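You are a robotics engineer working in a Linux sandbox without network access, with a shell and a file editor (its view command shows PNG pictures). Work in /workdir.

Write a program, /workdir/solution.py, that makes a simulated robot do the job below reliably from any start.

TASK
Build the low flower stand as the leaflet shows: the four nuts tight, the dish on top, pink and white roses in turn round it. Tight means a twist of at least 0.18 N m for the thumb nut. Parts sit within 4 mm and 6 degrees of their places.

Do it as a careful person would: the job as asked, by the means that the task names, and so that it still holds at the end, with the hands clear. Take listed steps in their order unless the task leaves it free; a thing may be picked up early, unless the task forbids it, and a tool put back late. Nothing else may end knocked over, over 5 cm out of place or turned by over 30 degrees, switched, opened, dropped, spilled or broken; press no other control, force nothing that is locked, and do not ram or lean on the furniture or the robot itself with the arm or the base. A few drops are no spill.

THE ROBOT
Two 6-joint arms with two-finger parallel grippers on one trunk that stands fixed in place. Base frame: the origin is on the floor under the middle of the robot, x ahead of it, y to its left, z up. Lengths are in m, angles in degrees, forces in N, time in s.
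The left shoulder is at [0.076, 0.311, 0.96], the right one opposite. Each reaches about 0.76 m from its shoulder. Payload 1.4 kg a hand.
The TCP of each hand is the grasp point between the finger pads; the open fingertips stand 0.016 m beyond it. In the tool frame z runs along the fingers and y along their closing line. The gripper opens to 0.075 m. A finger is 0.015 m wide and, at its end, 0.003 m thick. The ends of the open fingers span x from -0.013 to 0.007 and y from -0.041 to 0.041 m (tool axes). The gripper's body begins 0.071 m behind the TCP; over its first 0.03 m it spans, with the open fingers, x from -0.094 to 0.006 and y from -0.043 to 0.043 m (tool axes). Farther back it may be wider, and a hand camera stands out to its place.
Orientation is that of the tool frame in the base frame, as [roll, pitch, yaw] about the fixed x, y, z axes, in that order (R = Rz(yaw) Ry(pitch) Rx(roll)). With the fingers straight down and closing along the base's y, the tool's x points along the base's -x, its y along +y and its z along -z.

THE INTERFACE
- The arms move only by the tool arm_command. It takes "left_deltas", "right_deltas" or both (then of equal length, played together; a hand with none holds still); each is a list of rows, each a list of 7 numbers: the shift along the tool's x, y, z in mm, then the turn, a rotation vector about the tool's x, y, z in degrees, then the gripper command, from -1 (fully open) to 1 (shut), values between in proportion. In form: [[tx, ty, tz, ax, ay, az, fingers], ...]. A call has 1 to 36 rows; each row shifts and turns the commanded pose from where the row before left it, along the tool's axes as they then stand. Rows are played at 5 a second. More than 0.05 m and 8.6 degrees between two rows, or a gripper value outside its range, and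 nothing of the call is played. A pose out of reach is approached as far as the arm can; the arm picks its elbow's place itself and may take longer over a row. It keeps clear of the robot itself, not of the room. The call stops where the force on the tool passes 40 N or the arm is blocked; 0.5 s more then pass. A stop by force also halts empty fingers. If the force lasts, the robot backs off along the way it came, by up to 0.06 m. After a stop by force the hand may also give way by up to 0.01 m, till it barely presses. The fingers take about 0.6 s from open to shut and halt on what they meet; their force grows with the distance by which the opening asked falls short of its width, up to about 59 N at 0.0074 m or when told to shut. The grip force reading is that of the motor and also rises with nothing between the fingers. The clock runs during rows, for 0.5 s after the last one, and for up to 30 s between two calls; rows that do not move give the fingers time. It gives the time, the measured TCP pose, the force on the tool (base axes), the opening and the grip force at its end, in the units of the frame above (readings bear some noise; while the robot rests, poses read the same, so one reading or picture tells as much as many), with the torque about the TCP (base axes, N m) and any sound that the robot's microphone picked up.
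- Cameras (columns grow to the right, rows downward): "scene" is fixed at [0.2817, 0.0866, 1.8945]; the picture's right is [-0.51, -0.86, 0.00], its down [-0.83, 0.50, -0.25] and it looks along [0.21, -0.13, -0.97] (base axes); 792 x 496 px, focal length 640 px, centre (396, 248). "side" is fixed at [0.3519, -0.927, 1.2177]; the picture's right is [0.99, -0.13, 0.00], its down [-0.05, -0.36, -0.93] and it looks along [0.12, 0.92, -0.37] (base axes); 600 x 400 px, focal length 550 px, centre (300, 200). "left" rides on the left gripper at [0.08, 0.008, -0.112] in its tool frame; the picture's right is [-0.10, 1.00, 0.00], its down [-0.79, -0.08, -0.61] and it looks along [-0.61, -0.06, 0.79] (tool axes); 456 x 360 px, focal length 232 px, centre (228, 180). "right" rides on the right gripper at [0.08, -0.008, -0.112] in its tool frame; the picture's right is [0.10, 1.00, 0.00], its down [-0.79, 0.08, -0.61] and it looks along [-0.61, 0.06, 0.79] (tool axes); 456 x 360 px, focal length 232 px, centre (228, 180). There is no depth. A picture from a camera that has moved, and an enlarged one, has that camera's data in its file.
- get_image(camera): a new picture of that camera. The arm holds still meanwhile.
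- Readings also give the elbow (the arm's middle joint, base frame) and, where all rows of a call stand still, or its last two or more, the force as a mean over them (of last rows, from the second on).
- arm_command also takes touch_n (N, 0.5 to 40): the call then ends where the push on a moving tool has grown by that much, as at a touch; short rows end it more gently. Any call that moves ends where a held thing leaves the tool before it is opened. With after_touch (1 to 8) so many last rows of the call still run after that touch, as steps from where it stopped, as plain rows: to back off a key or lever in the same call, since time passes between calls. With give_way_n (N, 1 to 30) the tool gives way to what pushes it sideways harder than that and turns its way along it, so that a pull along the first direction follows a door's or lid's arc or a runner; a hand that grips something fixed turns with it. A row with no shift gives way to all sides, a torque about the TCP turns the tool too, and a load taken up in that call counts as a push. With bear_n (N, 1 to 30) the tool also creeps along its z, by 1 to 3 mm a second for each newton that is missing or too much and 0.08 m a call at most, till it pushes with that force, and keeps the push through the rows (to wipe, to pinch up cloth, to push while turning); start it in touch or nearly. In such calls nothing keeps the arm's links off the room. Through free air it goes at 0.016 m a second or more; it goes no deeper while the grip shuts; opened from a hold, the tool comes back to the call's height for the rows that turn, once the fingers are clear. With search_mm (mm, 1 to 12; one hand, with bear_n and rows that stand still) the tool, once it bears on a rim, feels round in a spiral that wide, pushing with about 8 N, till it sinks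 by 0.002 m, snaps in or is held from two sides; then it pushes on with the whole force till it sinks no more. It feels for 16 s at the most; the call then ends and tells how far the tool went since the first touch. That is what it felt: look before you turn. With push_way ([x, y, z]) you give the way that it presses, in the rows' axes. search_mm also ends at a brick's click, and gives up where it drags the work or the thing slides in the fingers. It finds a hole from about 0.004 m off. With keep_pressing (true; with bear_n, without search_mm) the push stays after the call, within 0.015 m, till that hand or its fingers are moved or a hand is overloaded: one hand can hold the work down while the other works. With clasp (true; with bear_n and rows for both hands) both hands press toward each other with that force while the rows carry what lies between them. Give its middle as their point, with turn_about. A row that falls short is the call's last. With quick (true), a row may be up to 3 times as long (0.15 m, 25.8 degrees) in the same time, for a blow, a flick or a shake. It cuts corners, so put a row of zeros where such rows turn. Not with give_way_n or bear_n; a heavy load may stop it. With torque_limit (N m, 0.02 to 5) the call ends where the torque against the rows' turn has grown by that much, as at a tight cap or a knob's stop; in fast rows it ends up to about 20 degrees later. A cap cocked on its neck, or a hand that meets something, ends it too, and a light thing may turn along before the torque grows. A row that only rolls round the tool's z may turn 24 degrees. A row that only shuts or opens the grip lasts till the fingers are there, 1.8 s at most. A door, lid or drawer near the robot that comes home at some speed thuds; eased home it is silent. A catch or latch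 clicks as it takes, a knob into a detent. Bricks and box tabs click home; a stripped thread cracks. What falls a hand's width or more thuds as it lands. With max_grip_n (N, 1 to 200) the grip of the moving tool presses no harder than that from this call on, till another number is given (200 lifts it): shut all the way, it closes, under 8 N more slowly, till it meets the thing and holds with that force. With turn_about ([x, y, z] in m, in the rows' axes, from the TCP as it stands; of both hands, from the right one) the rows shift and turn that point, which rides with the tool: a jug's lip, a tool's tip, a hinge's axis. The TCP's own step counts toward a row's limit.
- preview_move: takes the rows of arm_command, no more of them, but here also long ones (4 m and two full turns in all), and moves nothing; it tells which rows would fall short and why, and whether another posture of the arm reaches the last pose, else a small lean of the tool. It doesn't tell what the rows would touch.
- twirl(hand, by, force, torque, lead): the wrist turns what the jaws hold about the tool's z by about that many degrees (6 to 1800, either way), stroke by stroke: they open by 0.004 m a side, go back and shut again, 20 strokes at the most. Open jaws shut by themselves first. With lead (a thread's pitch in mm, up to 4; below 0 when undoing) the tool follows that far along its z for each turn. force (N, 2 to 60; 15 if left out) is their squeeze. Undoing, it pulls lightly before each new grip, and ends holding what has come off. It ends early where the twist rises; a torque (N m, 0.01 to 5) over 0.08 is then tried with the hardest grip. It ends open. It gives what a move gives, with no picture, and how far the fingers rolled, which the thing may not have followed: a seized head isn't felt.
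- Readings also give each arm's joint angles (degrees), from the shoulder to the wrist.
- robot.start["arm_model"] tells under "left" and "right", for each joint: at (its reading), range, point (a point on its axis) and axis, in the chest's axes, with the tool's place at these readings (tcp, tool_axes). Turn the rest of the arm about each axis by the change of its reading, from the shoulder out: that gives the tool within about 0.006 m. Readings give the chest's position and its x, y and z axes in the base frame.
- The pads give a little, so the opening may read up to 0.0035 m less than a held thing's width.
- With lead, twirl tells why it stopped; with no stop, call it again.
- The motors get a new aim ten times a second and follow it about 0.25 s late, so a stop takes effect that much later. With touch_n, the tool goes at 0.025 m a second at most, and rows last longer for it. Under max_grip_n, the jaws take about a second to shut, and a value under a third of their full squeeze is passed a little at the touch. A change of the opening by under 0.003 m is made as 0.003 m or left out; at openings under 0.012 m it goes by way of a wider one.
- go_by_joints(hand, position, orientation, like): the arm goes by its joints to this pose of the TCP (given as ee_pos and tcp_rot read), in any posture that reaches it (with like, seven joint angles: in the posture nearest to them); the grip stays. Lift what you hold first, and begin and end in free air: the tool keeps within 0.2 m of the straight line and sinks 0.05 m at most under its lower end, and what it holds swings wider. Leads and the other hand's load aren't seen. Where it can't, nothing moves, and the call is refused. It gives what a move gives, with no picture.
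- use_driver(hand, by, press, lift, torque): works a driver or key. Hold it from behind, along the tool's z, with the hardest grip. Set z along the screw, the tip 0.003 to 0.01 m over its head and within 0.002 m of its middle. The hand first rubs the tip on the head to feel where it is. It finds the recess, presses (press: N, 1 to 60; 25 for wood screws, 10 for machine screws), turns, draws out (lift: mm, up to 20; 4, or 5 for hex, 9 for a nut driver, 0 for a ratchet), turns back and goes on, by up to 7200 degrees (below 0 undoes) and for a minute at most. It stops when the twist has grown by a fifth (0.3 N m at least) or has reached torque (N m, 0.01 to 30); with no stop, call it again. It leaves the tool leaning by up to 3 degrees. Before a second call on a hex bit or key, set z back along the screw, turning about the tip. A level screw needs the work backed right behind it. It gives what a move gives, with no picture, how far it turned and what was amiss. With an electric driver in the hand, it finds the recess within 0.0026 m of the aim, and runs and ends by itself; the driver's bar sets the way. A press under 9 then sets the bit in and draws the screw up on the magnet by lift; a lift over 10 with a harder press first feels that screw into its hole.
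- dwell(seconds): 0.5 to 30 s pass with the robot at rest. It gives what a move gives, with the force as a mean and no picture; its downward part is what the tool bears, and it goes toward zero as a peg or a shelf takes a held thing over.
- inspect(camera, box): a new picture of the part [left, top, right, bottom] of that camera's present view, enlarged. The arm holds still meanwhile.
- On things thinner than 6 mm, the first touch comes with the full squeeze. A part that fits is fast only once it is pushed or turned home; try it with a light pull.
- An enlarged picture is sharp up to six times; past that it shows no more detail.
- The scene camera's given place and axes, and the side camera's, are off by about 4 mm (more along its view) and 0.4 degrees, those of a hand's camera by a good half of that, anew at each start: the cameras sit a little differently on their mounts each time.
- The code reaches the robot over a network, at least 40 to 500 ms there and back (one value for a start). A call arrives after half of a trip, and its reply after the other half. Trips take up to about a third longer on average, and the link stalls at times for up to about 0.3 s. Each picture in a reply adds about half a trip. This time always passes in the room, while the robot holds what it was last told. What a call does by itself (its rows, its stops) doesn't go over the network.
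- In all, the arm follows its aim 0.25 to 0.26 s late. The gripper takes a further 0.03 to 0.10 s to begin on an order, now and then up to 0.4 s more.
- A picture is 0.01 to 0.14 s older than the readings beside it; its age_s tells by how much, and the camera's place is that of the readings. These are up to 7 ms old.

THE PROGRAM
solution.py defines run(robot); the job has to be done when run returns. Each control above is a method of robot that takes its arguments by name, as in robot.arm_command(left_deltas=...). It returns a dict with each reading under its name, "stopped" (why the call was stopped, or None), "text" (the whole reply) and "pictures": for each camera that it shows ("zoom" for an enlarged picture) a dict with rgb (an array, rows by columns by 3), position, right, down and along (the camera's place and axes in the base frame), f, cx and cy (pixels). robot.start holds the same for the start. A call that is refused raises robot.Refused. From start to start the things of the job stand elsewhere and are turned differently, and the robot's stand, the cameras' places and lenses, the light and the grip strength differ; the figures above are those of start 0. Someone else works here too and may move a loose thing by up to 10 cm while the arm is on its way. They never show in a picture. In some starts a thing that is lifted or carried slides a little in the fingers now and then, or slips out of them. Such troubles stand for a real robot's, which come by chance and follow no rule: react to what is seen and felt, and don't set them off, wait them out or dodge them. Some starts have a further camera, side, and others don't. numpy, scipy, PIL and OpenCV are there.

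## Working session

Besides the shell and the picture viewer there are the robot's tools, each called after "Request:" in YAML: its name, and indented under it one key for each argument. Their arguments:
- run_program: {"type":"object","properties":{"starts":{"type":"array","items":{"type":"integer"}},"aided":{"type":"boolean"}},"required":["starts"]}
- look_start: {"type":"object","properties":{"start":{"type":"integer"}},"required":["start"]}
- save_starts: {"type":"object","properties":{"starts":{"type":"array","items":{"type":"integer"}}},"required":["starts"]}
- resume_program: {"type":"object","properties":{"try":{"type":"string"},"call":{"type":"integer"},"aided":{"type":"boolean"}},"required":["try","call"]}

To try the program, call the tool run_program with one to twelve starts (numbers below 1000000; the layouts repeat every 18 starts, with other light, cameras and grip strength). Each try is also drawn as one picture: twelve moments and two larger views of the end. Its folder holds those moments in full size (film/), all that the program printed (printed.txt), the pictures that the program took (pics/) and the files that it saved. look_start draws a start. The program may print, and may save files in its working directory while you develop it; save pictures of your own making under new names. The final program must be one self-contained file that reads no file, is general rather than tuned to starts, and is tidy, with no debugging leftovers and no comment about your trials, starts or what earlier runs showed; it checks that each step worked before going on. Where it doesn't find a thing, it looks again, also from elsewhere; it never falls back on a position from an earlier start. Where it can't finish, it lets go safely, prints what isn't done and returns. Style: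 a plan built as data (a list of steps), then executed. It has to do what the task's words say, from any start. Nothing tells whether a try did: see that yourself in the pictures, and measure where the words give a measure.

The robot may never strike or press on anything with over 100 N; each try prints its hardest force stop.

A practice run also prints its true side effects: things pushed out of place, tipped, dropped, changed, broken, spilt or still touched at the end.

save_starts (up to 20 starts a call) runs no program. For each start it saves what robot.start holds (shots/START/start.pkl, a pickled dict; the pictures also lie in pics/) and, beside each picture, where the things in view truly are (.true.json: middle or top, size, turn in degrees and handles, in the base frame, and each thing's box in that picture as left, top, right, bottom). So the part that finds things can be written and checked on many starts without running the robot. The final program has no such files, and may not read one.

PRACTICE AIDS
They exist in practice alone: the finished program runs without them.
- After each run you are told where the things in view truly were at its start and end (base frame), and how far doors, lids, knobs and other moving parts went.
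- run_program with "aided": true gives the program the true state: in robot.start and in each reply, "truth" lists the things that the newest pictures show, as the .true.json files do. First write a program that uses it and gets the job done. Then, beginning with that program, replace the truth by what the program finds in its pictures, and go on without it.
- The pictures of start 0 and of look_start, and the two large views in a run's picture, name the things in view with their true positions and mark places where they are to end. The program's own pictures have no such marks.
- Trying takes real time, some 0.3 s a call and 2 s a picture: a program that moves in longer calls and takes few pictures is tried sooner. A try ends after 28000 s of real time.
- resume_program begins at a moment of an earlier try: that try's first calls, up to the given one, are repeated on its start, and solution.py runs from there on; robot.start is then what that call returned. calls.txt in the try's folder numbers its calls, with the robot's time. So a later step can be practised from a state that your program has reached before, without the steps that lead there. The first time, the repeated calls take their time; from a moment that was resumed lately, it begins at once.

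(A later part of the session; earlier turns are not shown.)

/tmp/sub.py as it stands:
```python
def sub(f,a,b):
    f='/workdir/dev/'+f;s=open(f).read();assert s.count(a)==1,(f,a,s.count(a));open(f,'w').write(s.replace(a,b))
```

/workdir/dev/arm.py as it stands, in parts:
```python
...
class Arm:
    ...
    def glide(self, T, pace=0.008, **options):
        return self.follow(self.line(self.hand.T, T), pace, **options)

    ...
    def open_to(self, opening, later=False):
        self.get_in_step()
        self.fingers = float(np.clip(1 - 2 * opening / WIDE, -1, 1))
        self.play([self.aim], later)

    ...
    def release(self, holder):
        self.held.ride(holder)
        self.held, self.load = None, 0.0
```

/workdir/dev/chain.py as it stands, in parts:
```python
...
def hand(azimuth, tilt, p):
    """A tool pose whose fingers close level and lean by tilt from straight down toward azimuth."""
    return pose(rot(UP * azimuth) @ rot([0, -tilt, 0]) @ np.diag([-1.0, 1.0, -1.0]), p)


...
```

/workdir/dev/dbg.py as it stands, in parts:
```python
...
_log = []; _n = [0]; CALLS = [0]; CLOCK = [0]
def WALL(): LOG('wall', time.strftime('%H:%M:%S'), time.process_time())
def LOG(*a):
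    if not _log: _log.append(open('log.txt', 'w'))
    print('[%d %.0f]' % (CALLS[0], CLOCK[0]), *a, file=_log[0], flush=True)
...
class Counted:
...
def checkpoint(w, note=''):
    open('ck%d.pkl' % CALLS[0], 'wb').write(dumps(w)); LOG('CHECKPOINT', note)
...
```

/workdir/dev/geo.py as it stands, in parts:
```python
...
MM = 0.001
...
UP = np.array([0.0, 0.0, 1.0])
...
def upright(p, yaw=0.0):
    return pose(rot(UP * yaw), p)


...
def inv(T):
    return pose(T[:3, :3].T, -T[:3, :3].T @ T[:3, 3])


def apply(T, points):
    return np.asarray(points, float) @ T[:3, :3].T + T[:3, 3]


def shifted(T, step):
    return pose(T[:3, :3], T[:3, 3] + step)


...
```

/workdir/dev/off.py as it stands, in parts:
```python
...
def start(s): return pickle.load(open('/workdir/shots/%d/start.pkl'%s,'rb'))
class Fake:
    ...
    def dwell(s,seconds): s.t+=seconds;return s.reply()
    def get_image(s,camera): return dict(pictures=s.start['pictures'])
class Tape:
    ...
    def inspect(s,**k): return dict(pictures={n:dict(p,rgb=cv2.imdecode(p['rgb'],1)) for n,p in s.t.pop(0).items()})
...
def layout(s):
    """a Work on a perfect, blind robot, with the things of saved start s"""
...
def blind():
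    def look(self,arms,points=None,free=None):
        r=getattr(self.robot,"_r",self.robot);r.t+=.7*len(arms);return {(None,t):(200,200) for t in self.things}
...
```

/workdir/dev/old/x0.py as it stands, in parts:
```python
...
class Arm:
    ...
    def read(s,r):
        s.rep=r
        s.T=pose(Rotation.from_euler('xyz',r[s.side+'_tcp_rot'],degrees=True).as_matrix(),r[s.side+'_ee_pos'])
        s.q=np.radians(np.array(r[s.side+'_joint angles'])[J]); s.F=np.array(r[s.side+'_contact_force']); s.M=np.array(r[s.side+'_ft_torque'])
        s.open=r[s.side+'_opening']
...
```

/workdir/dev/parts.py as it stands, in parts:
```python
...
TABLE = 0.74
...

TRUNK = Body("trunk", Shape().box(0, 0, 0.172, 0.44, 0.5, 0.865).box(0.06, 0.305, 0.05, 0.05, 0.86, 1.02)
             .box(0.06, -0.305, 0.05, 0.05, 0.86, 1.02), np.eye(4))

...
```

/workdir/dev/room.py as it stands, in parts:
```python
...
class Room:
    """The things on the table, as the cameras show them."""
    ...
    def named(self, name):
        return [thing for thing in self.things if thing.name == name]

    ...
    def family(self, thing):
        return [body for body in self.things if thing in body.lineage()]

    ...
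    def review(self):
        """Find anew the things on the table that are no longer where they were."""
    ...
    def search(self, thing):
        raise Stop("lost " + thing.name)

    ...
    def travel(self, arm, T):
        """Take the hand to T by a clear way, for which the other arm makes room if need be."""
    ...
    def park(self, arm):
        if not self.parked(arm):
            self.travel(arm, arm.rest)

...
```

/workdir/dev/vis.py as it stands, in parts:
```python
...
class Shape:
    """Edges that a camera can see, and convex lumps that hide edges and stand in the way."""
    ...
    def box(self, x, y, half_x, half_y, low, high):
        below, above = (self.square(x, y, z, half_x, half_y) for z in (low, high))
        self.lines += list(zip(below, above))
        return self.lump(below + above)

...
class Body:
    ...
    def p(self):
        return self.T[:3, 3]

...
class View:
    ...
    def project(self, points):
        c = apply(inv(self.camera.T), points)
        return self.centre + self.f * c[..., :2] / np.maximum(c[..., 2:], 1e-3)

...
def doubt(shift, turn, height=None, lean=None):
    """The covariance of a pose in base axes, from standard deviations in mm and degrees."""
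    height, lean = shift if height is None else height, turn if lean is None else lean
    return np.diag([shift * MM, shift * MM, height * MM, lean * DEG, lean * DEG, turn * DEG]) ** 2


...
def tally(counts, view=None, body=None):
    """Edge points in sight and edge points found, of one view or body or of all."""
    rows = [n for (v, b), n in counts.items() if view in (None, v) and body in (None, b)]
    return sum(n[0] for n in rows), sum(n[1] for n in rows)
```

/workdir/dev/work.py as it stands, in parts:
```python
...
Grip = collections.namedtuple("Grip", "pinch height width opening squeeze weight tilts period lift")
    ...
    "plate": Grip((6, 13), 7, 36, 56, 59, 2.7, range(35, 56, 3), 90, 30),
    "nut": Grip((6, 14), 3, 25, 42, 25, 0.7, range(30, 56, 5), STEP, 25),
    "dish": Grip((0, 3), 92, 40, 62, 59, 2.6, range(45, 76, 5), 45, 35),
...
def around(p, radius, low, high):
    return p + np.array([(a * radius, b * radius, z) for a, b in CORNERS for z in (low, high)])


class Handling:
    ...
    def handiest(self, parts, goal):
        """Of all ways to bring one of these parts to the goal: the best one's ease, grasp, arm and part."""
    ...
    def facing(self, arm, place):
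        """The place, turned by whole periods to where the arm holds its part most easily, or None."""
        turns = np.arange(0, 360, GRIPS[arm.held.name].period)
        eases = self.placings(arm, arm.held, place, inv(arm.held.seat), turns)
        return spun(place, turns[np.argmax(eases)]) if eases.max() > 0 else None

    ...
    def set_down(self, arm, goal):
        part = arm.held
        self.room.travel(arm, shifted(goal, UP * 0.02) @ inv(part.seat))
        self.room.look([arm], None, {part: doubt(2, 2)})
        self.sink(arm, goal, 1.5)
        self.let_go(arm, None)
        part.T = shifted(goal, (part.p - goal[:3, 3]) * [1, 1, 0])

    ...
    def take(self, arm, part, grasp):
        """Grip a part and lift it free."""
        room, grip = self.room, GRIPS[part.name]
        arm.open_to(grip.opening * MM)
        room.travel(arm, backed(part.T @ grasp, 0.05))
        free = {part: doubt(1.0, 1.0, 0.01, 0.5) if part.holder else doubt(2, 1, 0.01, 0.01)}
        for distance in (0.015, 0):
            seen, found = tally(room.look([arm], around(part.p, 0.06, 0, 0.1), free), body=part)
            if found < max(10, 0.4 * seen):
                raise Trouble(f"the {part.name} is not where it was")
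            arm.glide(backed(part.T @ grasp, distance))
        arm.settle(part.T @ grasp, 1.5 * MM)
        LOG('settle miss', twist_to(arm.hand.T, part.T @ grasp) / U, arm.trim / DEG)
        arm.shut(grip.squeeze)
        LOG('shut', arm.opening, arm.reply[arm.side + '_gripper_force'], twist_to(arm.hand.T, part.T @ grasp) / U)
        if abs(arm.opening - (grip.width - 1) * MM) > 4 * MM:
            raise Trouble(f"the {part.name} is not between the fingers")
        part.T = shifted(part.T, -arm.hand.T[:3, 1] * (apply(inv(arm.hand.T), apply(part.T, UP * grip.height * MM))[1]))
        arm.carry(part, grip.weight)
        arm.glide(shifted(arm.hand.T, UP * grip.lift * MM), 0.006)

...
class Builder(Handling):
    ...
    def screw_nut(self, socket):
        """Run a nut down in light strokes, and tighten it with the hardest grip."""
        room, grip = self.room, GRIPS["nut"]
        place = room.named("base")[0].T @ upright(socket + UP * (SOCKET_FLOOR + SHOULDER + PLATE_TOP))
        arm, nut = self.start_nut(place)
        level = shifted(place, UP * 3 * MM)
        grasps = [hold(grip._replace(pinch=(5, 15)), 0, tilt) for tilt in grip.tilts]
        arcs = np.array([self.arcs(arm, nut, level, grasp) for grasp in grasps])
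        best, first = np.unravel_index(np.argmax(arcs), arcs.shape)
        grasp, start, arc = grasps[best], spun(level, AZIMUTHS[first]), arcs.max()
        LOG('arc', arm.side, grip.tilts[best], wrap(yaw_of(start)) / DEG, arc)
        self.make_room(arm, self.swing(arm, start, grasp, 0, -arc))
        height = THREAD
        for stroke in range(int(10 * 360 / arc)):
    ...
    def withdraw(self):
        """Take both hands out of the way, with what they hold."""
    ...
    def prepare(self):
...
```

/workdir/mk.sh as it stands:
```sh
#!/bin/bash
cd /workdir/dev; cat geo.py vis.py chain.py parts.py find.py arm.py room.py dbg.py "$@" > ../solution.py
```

```bash
cd /workdir; export OMP_NUM_THREADS=1; python - <<'E'
exec(open('/tmp/sub.py').read())
sub('parts.py','''Shape().box(0, 0, 0.172, 0.44, 0.5, 0.865).box(0.06, 0.305, 0.05, 0.05, 0.86, 1.02)
             .box(0.06, -0.305, 0.05, 0.05, 0.86, 1.02)''','''Shape().box(0, 0, 0.176, 0.44, 0.5, 0.868).box(0.06, 0.305, 0.054, 0.054, 0.86, 1.02)
             .box(0.06, -0.305, 0.054, 0.054, 0.86, 1.02)''')
sub('work.py','''        free = {part: doubt(1.0, 1.0, 0.01, 0.5) if part.holder else doubt(2, 1, 0.01, 0.01)}
        for distance in (0.015, 0):
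            seen, found = tally(room.look([arm], around(part.p, 0.06, 0, 0.1), free), body=part)
            if found < max(10, 0.4 * seen):
''','''        free = {part.holder or part: doubt(2, 1, 0.01, 0.01), **({part: doubt(0.7, 1, 0.01, 0.5)} if part.holder else {})}
        for distance in (0.015, 0):
            counts = room.look([arm], around(part.p, 0.06, 0, 0.1), free)
            seen, found = np.sum([tally(counts, body=body) for body in room.family(part.holder or part)], axis=0)
            if found < max(10, 0.4 * seen):
''')
sub('work.py','"nut": Grip((6, 14), 3,','"nut": Grip((6, 14), 5,')
sub('work.py','level = shifted(place, UP * 3 * MM)','level = shifted(place, UP * 1 * MM)')
E
cat > dev/e12.py <<'E'
MIDDLE={'post':92,'plate':11.5,'dish':52,'rose':28.5,'nut':11}
def probe(w,arm,part,tag):
    r=w.room.robot.get_image(camera=arm.side);exp=apply(part.T,UP*MIDDLE[part.name]*MM)
    c=[np.array(t['centre']) for t in r.get('truth',[]) if part.name in t['name']]
    d=min((x-exp for x in c),key=norm) if c else None
    LOG('PROBE',part.name,tag,None if d is None else (d/MM).round(), None if d is None else (arm.hand.T[:3,:3].T@d/MM).round(),round(arm.opening/MM,1))
def run(robot):
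    robot=Counted(robot);WALL();SHOWING[0]=0
    w=Builder(Room(robot));w.prepare();room=w.room;base=room.named('base')[0];gone=[]
    for name in 'rose nut dish post plate rose nut post rose dish plate post rose nut'.split():
        parts=[p for p in room.named(name) if p not in gone and not p.lost and p.tint!='pink']
        if not parts: continue
        try:
            up=base.T@upright((0,0,.2))
            e,g,arm,part=w.handiest(parts,up)
            if e<=0: LOG('skip',name);continue
            home=part.T;holder=part.holder;checkpoint(w,name)
            w.take(arm,part,g);probe(w,arm,part,'lifted')
            room.travel(arm,w.facing(arm,up)@inv(part.seat));probe(w,arm,part,'there')
            robot.dwell(seconds=8);probe(w,arm,part,'waited')
            if name in('post','rose'):
                gone.append(part);k=len(gone)
                T=upright((.36+.05*(k%3),.5,TABLE+.01) if arm.side=='left' else (.42+.05*(k%4),-.47,TABLE+.03))
                room.travel(arm,shifted(w.facing(arm,T),UP*.02)@inv(part.seat));probe(w,arm,part,'back')
                arm.release(None);arm.open_to(.07);room.things.remove(part);arm.glide(shifted(arm.hand.T,UP*.12),.02)
            else:
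                room.travel(arm,shifted(home,UP*.03)@inv(part.seat));probe(w,arm,part,'back');w.set_down(arm,home)
        except Trouble as t:
            LOG('TROUBLE',name,t);checkpoint(w,'trouble');gone.append(part)
            try: w.withdraw()
            except Trouble as t: LOG('TROUBLE2',t)
            r=robot.get_image(camera='scene');LOG('TRUTH',[(x['name'],x['centre']) for x in r.get('truth',[]) if name in x['name']])
            robot.inspect(camera='scene',box=(np.clip(room.lenses[room.scene].project(part.p),(132,83),(660,413))[[0,1,0,1]]+[-132,-83,132,83]).round().astype(int).tolist())
            if arm.held: break
            try: room.review()
            except Stop: room.things.remove(part)
    WALL()
E
./mk.sh work.py e12.py; cat > /tmp/a.py <<'E'
exec(open('/workdir/dev/off.py').read())
blind()
w,fake=layout(3);fake.start['x']=1
Builder.prepare=lambda s:[s.room.park(a) for a in s.room.arms]
_B=Builder;Builder=lambda r:w;w.room.robot=fake
import io;_log.append(sys.stdout)
run(fake)
E
time python /tmp/a.py | grep -E "PROBE|TROUBLE|skip" | awk '{printf "%s %s %s; ", $2,$4,$5}'
```

```text
0] rose lifted; 0] rose there; 43] rose waited; 43] rose back; 43] nut lifted; 43] nut there; 81] nut waited; 81] nut back; 81] dish lifted; 81] dish there; 128] dish waited; 128] dish back; 128] post lifted; 128] post there; 172] post waited; 172] post back; 172] plate lifted; 172] plate there; 213] plate waited; 213] plate back; 213] rose lifted; 213] rose there; 264] rose waited; 264] rose back; 264] nut lifted; 264] nut there; 301] nut waited; 301] nut back; 301] post lifted; 301] post there; 345] post waited; 345] post back; 345] rose lifted; 345] rose there; 386] rose waited; 386] rose back; 386] dish lifted; 386] dish there; 427] dish waited; 427] dish back; 427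] plate lifted; 427] plate there; 475] plate waited; 475] plate back; 475] post lifted; 475] post there; 523] post waited; 523] post back; 523] rose lifted; 523] rose there; 563] rose waited; 563] rose back; 563] nut lifted; 563] nut there; 599] nut waited; 599] nut back; 
real	0m8.033s
user	0m7.966s
sys	0m0.070s
```

Request:
run_program:
  starts: [16,23,24,25,35,36,37,38,39,40]
  aided: true

```text
start 16: the program ran to its end; ended at 630 s after 290 calls; force stops 0; side effects: silk rose on the floor; picture: runs/028_start16/film.png
truly, at the start (base frame, m): gilt post middle [0.701, 0.221, 0.84], turned -85.0 degrees; gilt post middle [0.647, 0.216, 0.84], turned -85.0 degrees; gilt post middle [0.594, 0.211, 0.84], turned -85.0 degrees; gilt post middle [0.54, 0.206, 0.84], turned -85.0 degrees; gilt top plate middle [0.648, 0.366, 0.751], turned -102.0 degrees; flower dish middle [0.65, -0.13, 0.792], turned -89.0 degrees; pink silk rose middle [0.495, -0.113, 0.776], turned -110.0 degrees; white silk rose middle [0.438, -0.092, 0.776], turned -110.0 degrees; pink silk rose middle [0.474, -0.169, 0.776], turned -110.0 degrees; white silk rose middle [0.417, -0.148, 0.776], turned -110.0 degrees; pink silk rose middle [0.453, -0.225, 0.776], turned -110.0 degrees; white silk rose middle [0.397, -0.204, 0.776], turned -110.0 degrees; pink silk rose middle [0.432, -0.281, 0.776], turned -110.0 degrees; white silk rose middle [0.376, -0.26, 0.776], turned -110.0 degrees; thumb nut middle [0.394, 0.371, 0.751], turned -127.0 degrees; thumb nut middle [0.458, 0.405, 0.751], turned -60.0 degrees
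truly, at the end (base frame, m): gilt post middle [0.701, 0.221, 0.84], turned -85.0 degrees; gilt post middle [0.423, 0.502, 0.832], turned -90.0 degrees; gilt post middle [0.474, 0.501, 0.832], turned -90.0 degrees; gilt post middle [0.371, 0.602, 0.746], turned 0.0 degrees; gilt top plate middle [0.643, 0.367, 0.751], turned -105.0 degrees; flower dish middle [0.644, -0.13, 0.792], turned -90.0 degrees; pink silk rose middle [0.495, -0.113, 0.776], turned -110.0 degrees; white silk rose middle [0.543, -0.397, 0.768], turned 17.0 degrees; pink silk rose middle [0.474, -0.169, 0.776], turned -110.0 degrees; white silk rose middle [0.598, -0.491, 0.768], turned -16.0 degrees; pink silk rose middle [0.453, -0.225, 0.776], turned -110.0 degrees; white silk rose middle [0.634, -0.65, 0.014], turned 113.0 degrees; pink silk rose middle [0.432, -0.281, 0.776], turned -110.0 degrees; white silk rose middle [1.016, -0.288, 0.767], turned 88.0 degrees; thumb nut middle [0.414, 0.444, 0.751], turned -125.0 degrees; thumb nut middle [0.458, 0.405, 0.751], turned -60.0 degrees

start 23: the program ran to its end; ended at 628 s after 271 calls; force stops 0; side effects: frame post is still touched; picture: runs/028_start23/film.png
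truly, at the start (base frame, m): gilt post middle [0.689, 0.189, 0.84], turned -90.0 degrees; gilt post middle [0.635, 0.188, 0.84], turned -90.0 degrees; gilt post middle [0.581, 0.188, 0.84], turned -90.0 degrees; gilt post middle [0.527, 0.187, 0.84], turned -90.0 degrees; gilt top plate middle [0.694, 0.347, 0.751], turned -77.0 degrees; flower dish middle [0.711, -0.245, 0.792], turned -102.0 degrees; pink silk rose middle [0.518, -0.159, 0.776], turned -108.0 degrees; white silk rose middle [0.461, -0.141, 0.776], turned -108.0 degrees; pink silk rose middle [0.5, -0.216, 0.776], turned -108.0 degrees; white silk rose middle [0.443, -0.198, 0.776], turned -108.0 degrees; pink silk rose middle [0.482, -0.273, 0.776], turned -108.0 degrees; white silk rose middle [0.425, -0.255, 0.776], turned -108.0 degrees; pink silk rose middle [0.464, -0.33, 0.776], turned -108.0 degrees; white silk rose middle [0.406, -0.312, 0.776], turned -108.0 degrees; thumb nut middle [0.404, 0.195, 0.751], turned -113.0 degrees; thumb nut middle [0.478, 0.38, 0.751], turned -85.0 degrees
truly, at the end (base frame, m): gilt post middle [0.687, 0.155, 0.84], turned -96.0 degrees; gilt post middle [0.277, 0.55, 1.067], turned -40.0 degrees; gilt post middle [0.526, 0.508, 0.758], turned -89.0 degrees; gilt post middle [0.567, 0.507, 0.746], turned -90.0 degrees; gilt top plate middle [0.694, 0.351, 0.751], turned -76.0 degrees; flower dish middle [0.706, -0.242, 0.792], turned -102.0 degrees; pink silk rose middle [0.518, -0.159, 0.776], turned -108.0 degrees; white silk rose middle [0.461, -0.141, 0.776], turned -108.0 degrees; pink silk rose middle [0.5, -0.216, 0.776], turned -108.0 degrees; white silk rose middle [0.424, -0.606, 0.754], turned 149.0 degrees; pink silk rose middle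 [0.482, -0.273, 0.776], turned -108.0 degrees; white silk rose middle [0.576, -0.462, 0.768], turned -179.0 degrees; pink silk rose middle [0.464, -0.33, 0.776], turned -108.0 degrees; white silk rose middle [0.353, -0.57, 0.767], turned 76.0 degrees; thumb nut middle [0.401, 0.194, 0.751], turned -113.0 degrees; thumb nut middle [0.478, 0.38, 0.751], turned -85.0 degrees

start 24: the program ran to its end; ended at 641 s after 304 calls; force stops 0; side effects: frame nut on the floor; picture: runs/028_start24/film.png
truly, at the start (base frame, m): gilt post middle [0.545, 0.179, 0.84], turned -82.0 degrees; gilt post middle [0.491, 0.172, 0.84], turned -82.0 degrees; gilt post middle [0.438, 0.164, 0.84], turned -82.0 degrees; gilt post middle [0.384, 0.157, 0.84], turned -82.0 degrees; gilt top plate middle [0.709, 0.259, 0.751], turned -86.0 degrees; flower dish middle [0.662, -0.231, 0.792], turned -94.0 degrees; pink silk rose middle [0.443, -0.151, 0.776], turned -74.0 degrees; white silk rose middle [0.385, -0.168, 0.776], turned -74.0 degrees; pink silk rose middle [0.459, -0.209, 0.776], turned -74.0 degrees; white silk rose middle [0.401, -0.225, 0.776], turned -74.0 degrees; pink silk rose middle [0.475, -0.267, 0.776], turned -74.0 degrees; white silk rose middle [0.418, -0.283, 0.776], turned -74.0 degrees; pink silk rose middle [0.492, -0.324, 0.776], turned -74.0 degrees; white silk rose middle [0.434, -0.341, 0.776], turned -74.0 degrees; thumb nut middle [0.426, 0.308, 0.751], turned -68.0 degrees; thumb nut middle [0.532, 0.375, 0.751], turned -59.0 degrees
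truly, at the end (base frame, m): gilt post middle [0.545, 0.179, 0.84], turned -82.0 degrees; gilt post middle [0.41, 0.445, 0.746], turned 121.0 degrees; gilt post middle [0.353, 0.59, 0.746], turned -7.0 degrees; gilt post middle [0.442, 0.578, 0.746], turned -69.0 degrees; gilt top plate middle [0.706, 0.258, 0.751], turned -86.0 degrees; flower dish middle [0.653, -0.233, 0.792], turned -93.0 degrees; pink silk rose middle [0.442, -0.151, 0.776], turned -74.0 degrees; white silk rose middle [0.487, -0.41, 0.768], turned -62.0 degrees; pink silk rose middle [0.459, -0.209, 0.776], turned -74.0 degrees; white silk rose middle [0.487, -0.605, 0.754], turned -14.0 degrees; pink silk rose middle [0.475, -0.267, 0.776], turned -74.0 degrees; white silk rose middle [0.569, -0.477, 0.768], turned -38.0 degrees; pink silk rose middle [0.492, -0.324, 0.776], turned -74.0 degrees; white silk rose middle [0.471, -0.477, 0.768], turned -52.0 degrees; thumb nut middle [0.279, 0.585, 0.012], turned 10.0 degrees; thumb nut middle [0.588, 0.37, 0.751], turned -37.0 degrees

start 25: the program ran to its end; ended at 613 s after 299 calls; force stops 0; side effects: none; picture: runs/028_start25/film.png
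truly, at the start (base frame, m): gilt post middle [0.68, 0.14, 0.84], turned -101.0 degrees; gilt post middle [0.627, 0.15, 0.84], turned -101.0 degrees; gilt post middle [0.574, 0.16, 0.84], turned -101.0 degrees; gilt post middle [0.521, 0.17, 0.84], turned -101.0 degrees; gilt top plate middle [0.642, 0.337, 0.751], turned -102.0 degrees; flower dish middle [0.647, -0.213, 0.792], turned -88.0 degrees; pink silk rose middle [0.513, -0.196, 0.776], turned -101.0 degrees; white silk rose middle [0.454, -0.185, 0.776], turned -101.0 degrees; pink silk rose middle [0.501, -0.255, 0.776], turned -101.0 degrees; white silk rose middle [0.442, -0.244, 0.776], turned -101.0 degrees; pink silk rose middle [0.489, -0.314, 0.776], turned -101.0 degrees; white silk rose middle [0.43, -0.302, 0.776], turned -101.0 degrees; pink silk rose middle [0.477, -0.373, 0.776], turned -101.0 degrees; white silk rose middle [0.419, -0.361, 0.776], turned -101.0 degrees; thumb nut middle [0.396, 0.231, 0.751], turned -111.0 degrees; thumb nut middle [0.417, 0.356, 0.751], turned -59.0 degrees
truly, at the end (base frame, m): gilt post middle [0.68, 0.14, 0.84], turned -101.0 degrees; gilt post middle [0.369, 0.509, 0.832], turned 0.0 degrees; gilt post middle [0.521, 0.505, 0.758], turned -93.0 degrees; gilt post middle [0.558, 0.51, 0.746], turned -89.0 degrees; gilt top plate middle [0.64, 0.336, 0.751], turned -103.0 degrees; flower dish middle [0.647, -0.213, 0.792], turned -89.0 degrees; pink silk rose middle [0.513, -0.196, 0.776], turned -101.0 degrees; white silk rose middle [0.569, -0.527, 0.754], turned -21.0 degrees; pink silk rose middle [0.501, -0.255, 0.776], turned -101.0 degrees; white silk rose middle [0.467, -0.431, 0.768], turned 55.0 degrees; pink silk rose middle [0.489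, -0.314, 0.776], turned -101.0 degrees; white silk rose middle [0.542, -0.489, 0.754], turned -35.0 degrees; pink silk rose middle [0.477, -0.373, 0.776], turned -101.0 degrees; white silk rose middle [0.455, -0.528, 0.768], turned 143.0 degrees; thumb nut middle [0.399, 0.231, 0.751], turned -109.0 degrees; thumb nut middle [0.417, 0.356, 0.751], turned -59.0 degrees

start 35: the program ran to its end; ended at 629 s after 285 calls; force stops 0; side effects: silk rose on the floor; picture: runs/028_start35/film.png
truly, at the start (base frame, m): gilt post middle [0.564, 0.162, 0.84], turned -96.0 degrees; gilt post middle [0.51, 0.168, 0.84], turned -96.0 degrees; gilt post middle [0.457, 0.173, 0.84], turned -96.0 degrees; gilt post middle [0.403, 0.178, 0.84], turned -96.0 degrees; gilt top plate middle [0.677, 0.325, 0.751], turned -101.0 degrees; flower dish middle [0.637, -0.209, 0.792], turned -84.0 degrees; pink silk rose middle [0.493, -0.164, 0.776], turned -94.0 degrees; white silk rose middle [0.433, -0.159, 0.776], turned -94.0 degrees; pink silk rose middle [0.489, -0.224, 0.776], turned -94.0 degrees; white silk rose middle [0.429, -0.219, 0.776], turned -94.0 degrees; pink silk rose middle [0.485, -0.283, 0.776], turned -94.0 degrees; white silk rose middle [0.425, -0.279, 0.776], turned -94.0 degrees; pink silk rose middle [0.48, -0.343, 0.776], turned -94.0 degrees; white silk rose middle [0.42, -0.339, 0.776], turned -94.0 degrees; thumb nut middle [0.371, 0.292, 0.751], turned -88.0 degrees; thumb nut middle [0.447, 0.354, 0.751], turned -76.0 degrees
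truly, at the end (base frame, m): gilt post middle [0.564, 0.162, 0.84], turned -96.0 degrees; gilt post middle [0.462, 0.501, 0.832], turned 0.0 degrees; gilt post middle [0.413, 0.498, 0.832], turned -90.0 degrees; gilt post middle [0.388, -0.431, 0.746], turned 167.0 degrees; gilt top plate middle [0.678, 0.327, 0.751], turned -99.0 degrees; flower dish middle [0.635, -0.209, 0.792], turned -84.0 degrees; pink silk rose middle [0.493, -0.164, 0.776], turned -94.0 degrees; white silk rose middle [0.426, -0.468, 0.768], turned -37.0 degrees; pink silk rose middle [0.489, -0.224, 0.776], turned -94.0 degrees; white silk rose middle [0.593, -0.4, 0.768], turned 83.0 degrees; pink silk rose middle [0.484, -0.283, 0.776], turned -94.0 degrees; white silk rose middle [0.777, -0.609, 0.014], turned -64.0 degrees; pink silk rose middle [0.48, -0.343, 0.776], turned -94.0 degrees; white silk rose middle [0.432, -0.396, 0.768], turned 146.0 degrees; thumb nut middle [0.367, 0.296, 0.751], turned -82.0 degrees; thumb nut middle [0.447, 0.354, 0.751], turned -76.0 degrees

start 36: the program ran to its end; ended at 691 s after 302 calls; force stops 0; side effects: frame post on the floor; picture: runs/028_start36/film.png
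truly, at the start (base frame, m): gilt post middle [0.706, 0.147, 0.84], turned -105.0 degrees; gilt post middle [0.654, 0.161, 0.84], turned -105.0 degrees; gilt post middle [0.601, 0.175, 0.84], turned -105.0 degrees; gilt post middle [0.549, 0.188, 0.84], turned -105.0 degrees; gilt top plate middle [0.651, 0.359, 0.751], turned -97.0 degrees; flower dish middle [0.657, -0.215, 0.792], turned -105.0 degrees; pink silk rose middle [0.425, -0.165, 0.776], turned -79.0 degrees; white silk rose middle [0.367, -0.176, 0.776], turned -79.0 degrees; pink silk rose middle [0.437, -0.223, 0.776], turned -79.0 degrees; white silk rose middle [0.378, -0.235, 0.776], turned -79.0 degrees; pink silk rose middle [0.449, -0.282, 0.776], turned -79.0 degrees; white silk rose middle [0.39, -0.294, 0.776], turned -79.0 degrees; pink silk rose middle [0.461, -0.341, 0.776], turned -79.0 degrees; white silk rose middle [0.402, -0.353, 0.776], turned -79.0 degrees; thumb nut middle [0.398, 0.273, 0.751], turned -77.0 degrees; thumb nut middle [0.508, 0.386, 0.751], turned -116.0 degrees
truly, at the end (base frame, m): gilt post middle [0.706, 0.147, 0.84], turned -105.0 degrees; gilt post middle [0.323, 0.454, 0.006], turned 119.0 degrees; gilt post middle [0.504, 0.503, 0.758], turned -86.0 degrees; gilt post middle [0.546, 0.5, 0.746], turned -90.0 degrees; gilt top plate middle [0.649, 0.36, 0.751], turned -97.0 degrees; flower dish middle [0.649, -0.216, 0.792], turned -105.0 degrees; pink silk rose middle [0.425, -0.165, 0.776], turned -79.0 degrees; white silk rose middle [0.589, -0.477, 0.754], turned -132.0 degrees; pink silk rose middle [0.437, -0.223, 0.776], turned -79.0 degrees; white silk rose middle [0.375, -0.58, 0.754], turned 138.0 degrees; pink silk rose middle [0.449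, -0.282, 0.776], turned -79.0 degrees; white silk rose middle [1.017, -0.568, 0.767], turned 175.0 degrees; pink silk rose middle [0.461, -0.341, 0.776], turned -79.0 degrees; white silk rose middle [0.569, -0.47, 0.768], turned -135.0 degrees; thumb nut middle [0.401, 0.272, 0.751], turned -75.0 degrees; thumb nut middle [0.508, 0.386, 0.751], turned -116.0 degrees

start 37: the program ran to its end; ended at 682 s after 304 calls; force stops 0; side effects: none; picture: runs/028_start37/film.png
truly, at the start (base frame, m): gilt post middle [0.608, 0.16, 0.84], turned -85.0 degrees; gilt post middle [0.555, 0.155, 0.84], turned -85.0 degrees; gilt post middle [0.501, 0.151, 0.84], turned -85.0 degrees; gilt post middle [0.447, 0.146, 0.84], turned -85.0 degrees; gilt top plate middle [0.664, 0.331, 0.751], turned -104.0 degrees; flower dish middle [0.637, -0.203, 0.792], turned -97.0 degrees; pink silk rose middle [0.489, -0.199, 0.776], turned -105.0 degrees; white silk rose middle [0.431, -0.183, 0.776], turned -105.0 degrees; pink silk rose middle [0.473, -0.257, 0.776], turned -105.0 degrees; white silk rose middle [0.415, -0.241, 0.776], turned -105.0 degrees; pink silk rose middle [0.457, -0.314, 0.776], turned -105.0 degrees; white silk rose middle [0.399, -0.298, 0.776], turned -105.0 degrees; pink silk rose middle [0.441, -0.372, 0.776], turned -105.0 degrees; white silk rose middle [0.383, -0.356, 0.776], turned -105.0 degrees; thumb nut middle [0.376, 0.232, 0.751], turned -104.0 degrees; thumb nut middle [0.398, 0.376, 0.751], turned -85.0 degrees
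truly, at the end (base frame, m): gilt post middle [0.608, 0.16, 0.84], turned -85.0 degrees; gilt post middle [0.47, 0.542, 0.832], turned -97.0 degrees; gilt post middle [0.443, 0.492, 0.746], turned 83.0 degrees; gilt post middle [0.508, 0.521, 0.746], turned -89.0 degrees; gilt top plate middle [0.659, 0.328, 0.751], turned -105.0 degrees; flower dish middle [0.651, -0.248, 0.8], turned -103.0 degrees; pink silk rose middle [0.489, -0.199, 0.776], turned -105.0 degrees; white silk rose middle [0.633, -0.326, 0.767], turned 41.0 degrees; pink silk rose middle [0.473, -0.257, 0.776], turned -105.0 degrees; white silk rose middle [0.646, -0.35, 0.754], turned 157.0 degrees; pink silk rose middle [0.457, -0.314, 0.776], turned -105.0 degrees; white silk rose middle [0.401, -0.576, 0.754], turned 158.0 degrees; pink silk rose middle [0.441, -0.372, 0.776], turned -105.0 degrees; white silk rose middle [0.398, -0.646, 0.767], turned 25.0 degrees; thumb nut middle [0.537, -0.003, 0.771], turned -133.0 degrees; thumb nut middle [0.401, 0.376, 0.751], turned -84.0 degrees

start 38: the program ran to its end; ended at 620 s after 291 calls; force stops 0; side effects: none; picture: runs/028_start38/film.png
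truly, at the start (base frame, m): gilt post middle [0.644, 0.158, 0.84], turned -98.0 degrees; gilt post middle [0.591, 0.165, 0.84], turned -98.0 degrees; gilt post middle [0.537, 0.173, 0.84], turned -98.0 degrees; gilt post middle [0.484, 0.18, 0.84], turned -98.0 degrees; gilt top plate middle [0.719, 0.33, 0.751], turned -77.0 degrees; flower dish middle [0.646, -0.225, 0.792], turned -105.0 degrees; pink silk rose middle [0.48, -0.153, 0.776], turned -91.0 degrees; white silk rose middle [0.42, -0.153, 0.776], turned -91.0 degrees; pink silk rose middle [0.479, -0.213, 0.776], turned -91.0 degrees; white silk rose middle [0.419, -0.213, 0.776], turned -91.0 degrees; pink silk rose middle [0.478, -0.273, 0.776], turned -91.0 degrees; white silk rose middle [0.418, -0.273, 0.776], turned -91.0 degrees; pink silk rose middle [0.478, -0.333, 0.776], turned -91.0 degrees; white silk rose middle [0.418, -0.333, 0.776], turned -91.0 degrees; thumb nut middle [0.367, 0.275, 0.751], turned -90.0 degrees; thumb nut middle [0.436, 0.386, 0.751], turned -100.0 degrees
truly, at the end (base frame, m): gilt post middle [0.644, 0.158, 0.84], turned -98.0 degrees; gilt post middle [0.356, 0.504, 0.832], turned 0.0 degrees; gilt post middle [0.407, 0.502, 0.832], turned -89.0 degrees; gilt post middle [0.454, 0.503, 0.832], turned -90.0 degrees; gilt top plate middle [0.714, 0.328, 0.751], turned -76.0 degrees; flower dish middle [0.645, -0.226, 0.792], turned -106.0 degrees; pink silk rose middle [0.479, -0.153, 0.776], turned -91.0 degrees; white silk rose middle [0.567, -0.279, 0.754], turned 43.0 degrees; pink silk rose middle [0.479, -0.213, 0.776], turned -91.0 degrees; white silk rose middle [0.466, -0.465, 0.768], turned 156.0 degrees; pink silk rose middle [0.478, -0.273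, 0.776], turned -91.0 degrees; white silk rose middle [0.542, -0.571, 0.754], turned -14.0 degrees; pink silk rose middle [0.478, -0.333, 0.776], turned -91.0 degrees; white silk rose middle [0.618, -0.636, 0.754], turned -37.0 degrees; thumb nut middle [0.372, 0.272, 0.751], turned -90.0 degrees; thumb nut middle [0.436, 0.386, 0.751], turned -100.0 degrees

start 39: the program ran to its end; ended at 580 s after 287 calls; force stops 0; side effects: none; picture: runs/028_start39/film.png
truly, at the start (base frame, m): gilt post middle [0.71, 0.162, 0.84], turned -92.0 degrees; gilt post middle [0.656, 0.164, 0.84], turned -92.0 degrees; gilt post middle [0.602, 0.166, 0.84], turned -92.0 degrees; gilt post middle [0.548, 0.167, 0.84], turned -92.0 degrees; gilt top plate middle [0.642, 0.316, 0.751], turned -74.0 degrees; flower dish middle [0.631, -0.189, 0.792], turned -90.0 degrees; pink silk rose middle [0.508, -0.219, 0.776], turned -107.0 degrees; white silk rose middle [0.451, -0.201, 0.776], turned -107.0 degrees; pink silk rose middle [0.49, -0.276, 0.776], turned -107.0 degrees; white silk rose middle [0.433, -0.258, 0.776], turned -107.0 degrees; pink silk rose middle [0.472, -0.333, 0.776], turned -107.0 degrees; white silk rose middle [0.415, -0.315, 0.776], turned -107.0 degrees; pink silk rose middle [0.454, -0.39, 0.776], turned -107.0 degrees; white silk rose middle [0.397, -0.372, 0.776], turned -107.0 degrees; thumb nut middle [0.405, 0.194, 0.751], turned -52.0 degrees; thumb nut middle [0.353, 0.275, 0.751], turned -93.0 degrees
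truly, at the end (base frame, m): gilt post middle [0.71, 0.162, 0.84], turned -92.0 degrees; gilt post middle [0.407, 0.495, 0.832], turned 0.0 degrees; gilt post middle [0.557, 0.495, 0.746], turned -90.0 degrees; gilt post middle [0.456, 0.393, 0.746], turned 91.0 degrees; gilt top plate middle [0.639, 0.316, 0.751], turned -75.0 degrees; flower dish middle [0.63, -0.189, 0.792], turned -90.0 degrees; pink silk rose middle [0.508, -0.219, 0.776], turned -107.0 degrees; white silk rose middle [0.362, -0.402, 0.767], turned 163.0 degrees; pink silk rose middle [0.49, -0.276, 0.776], turned -107.0 degrees; white silk rose middle [0.489, -0.519, 0.754], turned -31.0 degrees; pink silk rose middle [0.472, -0.333, 0.776], turned -107.0 degrees; white silk rose middle [0.558, -0.467, 0.768], turned -173.0 degrees; pink silk rose middle [0.454, -0.39, 0.776], turned -107.0 degrees; white silk rose middle [0.434, -0.6, 0.754], turned -21.0 degrees; thumb nut middle [0.412, 0.196, 0.751], turned -52.0 degrees; thumb nut middle [0.407, 0.31, 0.751], turned -90.0 degrees

start 40: the program ran to its end; ended at 623 s after 290 calls; force stops 0; side effects: none; picture: runs/028_start40/film.png
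truly, at the start (base frame, m): gilt post middle [0.639, 0.169, 0.84], turned -80.0 degrees; gilt post middle [0.586, 0.16, 0.84], turned -80.0 degrees; gilt post middle [0.533, 0.15, 0.84], turned -80.0 degrees; gilt post middle [0.48, 0.141, 0.84], turned -80.0 degrees; gilt top plate middle [0.669, 0.364, 0.751], turned -94.0 degrees; flower dish middle [0.642, -0.183, 0.792], turned -94.0 degrees; pink silk rose middle [0.491, -0.137, 0.776], turned -99.0 degrees; white silk rose middle [0.432, -0.127, 0.776], turned -99.0 degrees; pink silk rose middle [0.481, -0.196, 0.776], turned -99.0 degrees; white silk rose middle [0.422, -0.186, 0.776], turned -99.0 degrees; pink silk rose middle [0.471, -0.255, 0.776], turned -99.0 degrees; white silk rose middle [0.412, -0.245, 0.776], turned -99.0 degrees; pink silk rose middle [0.462, -0.314, 0.776], turned -99.0 degrees; white silk rose middle [0.402, -0.305, 0.776], turned -99.0 degrees; thumb nut middle [0.447, 0.241, 0.751], turned -101.0 degrees; thumb nut middle [0.402, 0.308, 0.751], turned -81.0 degrees
truly, at the end (base frame, m): gilt post middle [0.639, 0.169, 0.84], turned -80.0 degrees; gilt post middle [0.448, 0.509, 0.746], turned -78.0 degrees; gilt post middle [0.499, 0.464, 0.746], turned 92.0 degrees; gilt post middle [0.562, 0.492, 0.746], turned -89.0 degrees; gilt top plate middle [0.664, 0.368, 0.751], turned -93.0 degrees; flower dish middle [0.636, -0.183, 0.792], turned -94.0 degrees; pink silk rose middle [0.491, -0.137, 0.776], turned -99.0 degrees; white silk rose middle [0.61, -0.396, 0.767], turned -52.0 degrees; pink silk rose middle [0.481, -0.196, 0.776], turned -99.0 degrees; white silk rose middle [0.445, -0.363, 0.753], turned -170.0 degrees; pink silk rose middle [0.471, -0.255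, 0.776], turned -99.0 degrees; white silk rose middle [0.55, -0.518, 0.754], turned -110.0 degrees; pink silk rose middle [0.462, -0.314, 0.776], turned -99.0 degrees; white silk rose middle [0.425, -0.549, 0.768], turned 141.0 degrees; thumb nut middle [0.447, 0.241, 0.751], turned -101.0 degrees; thumb nut middle [0.423, 0.393, 0.751], turned -91.0 degrees
```

```bash
cd /workdir/runs; cat > /tmp/a.py <<'E'
import re,glob
for f in sorted(glob.glob('/workdir/runs/028*/log.txt')):
    out=[];k=0;prev=None
    for l in open(f):
        if 'CHECKPOINT' in l and 'trouble' not in l: k+=1;prev=None
        m=re.search(r'PROBE (\w+) (\w+) (None|\[[^\]]*\]) (None|\[[^\]]*\]) ([\d.]+)',l)
        if m and m.group(3)!='None':
            d=[float(x) for x in m.group(3)[1:-1].split()];t=[float(x) for x in m.group(4)[1:-1].split()]
            if prev is None: 
                if sum(x*x for x in d)**.5>9: out.append('#%d %s %s abs%s'%(k,m.group(1),m.group(2),d))
            elif sum((a-b)**2 for a,b in zip(d,prev))**.5>8: out.append('#%d %s %s d%s tool%s op%s'%(k,m.group(1),m.group(2),[a-b for a,b in zip(d,prev)],[a-b for a,b in zip(t,pt)],m.group(5)))
            prev=d;pt=t
        if 'TROUBLE' in l or '!!' in l or 'FOUND AGAIN' in l and max(abs(float(x)) for x in l.split('[')[2].split(']')[0].split()[:2])>15: out.append('#%d '%k+l.strip()[:150].replace('; the commanded pose is now the measured one',''))
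    print(f.split('/')[3],k);print('\n'.join('   '+o for o in out))
E
python /tmp/a.py
```

```text
028_start16 14
   #1 rose lifted abs[9.0, 1.0, -0.0]
   #2 [43 89] TROUBLE nut the nut is not where it was
   #2 [51 99] FOUND AGAIN nut [17.16 71.68 -0.   -0.    0.   -0.  ]
   #4 post lifted abs[9.0, 2.0, -0.0]
   #5 plate lifted abs[11.0, 2.0, -1.0]
   #6 rose lifted abs[10.0, -1.0, -1.0]
   #7 nut lifted abs[-2.0, 109.0, -28.0]
   #7 nut there d[-71.0, 247.0, -173.0] tool[36.0, 237.0, 209.0] op24.1
   #7 nut back d[70.0, -246.0, 170.0] tool[-34.0, -236.0, -207.0] op24.1
   #8 post lifted abs[12.0, 1.0, -0.0]
   #9 rose lifted abs[10.0, 1.0, -1.0]
   #11 plate lifted abs[11.0, 3.0, -1.0]
   #12 post lifted abs[12.0, 1.0, -0.0]
   #13 rose lifted abs[9.0, 1.0, -0.0]
   #13 [268 584]   !! arm_command None {'heard': 'thud, thud, thud'}
   #14 nut lifted abs[-1.0, 109.0, -28.0]
   #14 nut there d[-73.0, 249.0, -174.0] tool[33.0, 238.0, 210.0] op24.1
   #14 nut back d[72.0, -248.0, 169.0] tool[-28.0, -237.0, -207.0] op23.9
028_start23 12
   #8 post lifted abs[10.0, 4.0, 0.0]
   #12 post lifted abs[7.0, 4.0, -49.0]
   #12 [265 614] TROUBLE post the left arm finds no clear way
028_start24 14
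   #2 nut lifted abs[28.0, 45.0, -26.0]
   #2 [51 101]   !! arm_command stopped in row 10 (left hand): the held thing left the tool {'heard': 'thud'}
   #2 [51 101] TROUBLE nut the nut has slipped out of the fingers
   #7 nut lifted abs[-1.0, -9.0, 0.0]
   #7 [163 348]   !! arm_command stopped in row 18 (left hand): the held thing left the tool {'heard': 'thud'}
   #7 [163 348] TROUBLE nut the nut has slipped out of the fingers
   #7 [164 349]   !! go_by_joints None {'heard': 'thud'}
   #10 dish back d[1.0, 3.0, 8.0] tool[-10.0, 4.0, 0.0] op37.9
   #14 [296 630] TROUBLE nut the nut is not where it was
   #14 [304 640] FOUND AGAIN nut [53.32 -5.36 -0.    0.   -0.   -0.  ]
028_start25 14
   #1 rose lifted abs[5.0, 10.0, 0.0]
   #2 nut lifted abs[-7.0, -46.0, -27.0]
   #2 nut there d[-135.0, 286.0, -175.0] tool[174.0, 313.0, 65.0] op23.9
   #2 nut back d[131.0, -286.0, 172.0] tool[-169.0, -313.0, -66.0] op23.9
   #3 dish lifted abs[3.0, 10.0, -1.0]
   #4 post lifted abs[5.0, 10.0, 0.0]
   #5 plate lifted abs[2.0, 9.0, -0.0]
   #7 nut lifted abs[3.0, 10.0, 0.0]
   #8 post lifted abs[5.0, 8.0, 1.0]
   #9 rose lifted abs[6.0, 10.0, 1.0]
   #10 dish lifted abs[3.0, 10.0, -1.0]
028_start35 13
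   #5 [111 241]   !! arm_command stopped in row 8 (left hand): the held thing left the tool {}
   #5 [111 241] TROUBLE plate the plate has slipped out of the fingers
   #8 [185 414]   !! arm_command None {'heard': 'thud, thud, thud'}
   #9 [186 415]   !! arm_command None {'heard': 'thud'}
028_start36 14
   #4 post back d[-1.0, 3.0, -41.0] tool[36.0, 3.0, 19.0] op11.3
   #12 [262 598]   !! arm_command None {'heard': 'thud'}
028_start37 13
   #1 rose lifted abs[8.0, 15.0, -1.0]
   #2 nut lifted abs[0.0, 16.0, -0.0]
   #2 [53 122]   !! arm_command stopped in row 23 (left hand): the held thing left the tool {'heard': 'thud'}
   #2 [53 122] TROUBLE nut the nut has slipped out of the fingers
   #3 [74 164]   !! arm_command stopped in row 9 (right hand): the held thing left the tool {}
   #3 [74 164] TROUBLE dish the dish has slipped out of the fingers
   #4 post lifted abs[3.0, 17.0, 0.0]
   #5 plate lifted abs[0.0, 19.0, -2.0]
   #6 rose lifted abs[7.0, 17.0, -1.0]
   #7 nut lifted abs[-2.0, 16.0, -1.0]
   #8 post lifted abs[2.0, 18.0, 1.0]
   #9 rose lifted abs[5.0, 16.0, -0.0]
   #10 plate lifted abs[1.0, 19.0, -1.0]
   #11 post lifted abs[5.0, 18.0, 1.0]
   #12 rose lifted abs[6.0, 16.0, -0.0]
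   #13 nut lifted abs[-2.0, 16.0, -0.0]
028_start38 14

028_start39 14
   #1 rose lifted abs[-10.0, -2.0, 0.0]
   #2 nut lifted abs[-9.0, -0.0, 1.0]
   #3 dish lifted abs[-11.0, -1.0, -1.0]
   #6 rose lifted abs[-12.0, -2.0, 0.0]
   #7 [142 281] TROUBLE nut the nut is not where it was
   #7 [150 293] FOUND AGAIN nut [50.18 35.99  0.    0.    0.   -0.  ]
   #9 rose lifted abs[-12.0, -1.0, -0.0]
   #10 dish lifted abs[-11.0, -2.0, -0.0]
   #13 rose lifted abs[-10.0, -3.0, -0.0]
028_start40 14
   #1 rose lifted abs[-3.0, -11.0, 0.0]
   #2 nut lifted abs[-0.0, -12.0, 1.0]
   #3 dish lifted abs[-3.0, -14.0, -0.0]
   #4 post lifted abs[-1.0, -14.0, 1.0]
   #5 plate lifted abs[0.0, -12.0, -0.0]
   #6 rose lifted abs[-1.0, -14.0, 0.0]
   #7 nut lifted abs[-1.0, -13.0, 1.0]
   #8 post lifted abs[-5.0, -13.0, 0.0]
   #8 post back d[8.0, -4.0, -2.0] tool[7.0, 12.0, -10.0] op11.0
   #9 rose lifted abs[-1.0, -14.0, 0.0]
   #10 dish lifted abs[-3.0, -13.0, -0.0]
   #11 plate lifted abs[-2.0, -13.0, -0.0]
   #12 post lifted abs[-5.0, -15.0, 1.0]
   #12 post back d[9.0, -3.0, -2.0] tool[7.0, 12.0, -8.0] op11.2
   #13 rose lifted abs[-0.0, -14.0, -1.0]
   #14 [281 610] TROUBLE nut the nut is not where it was
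   #14 [290 621] FOUND AGAIN nut [21.81 83.56 -0.    0.   -0.    0.03]
```

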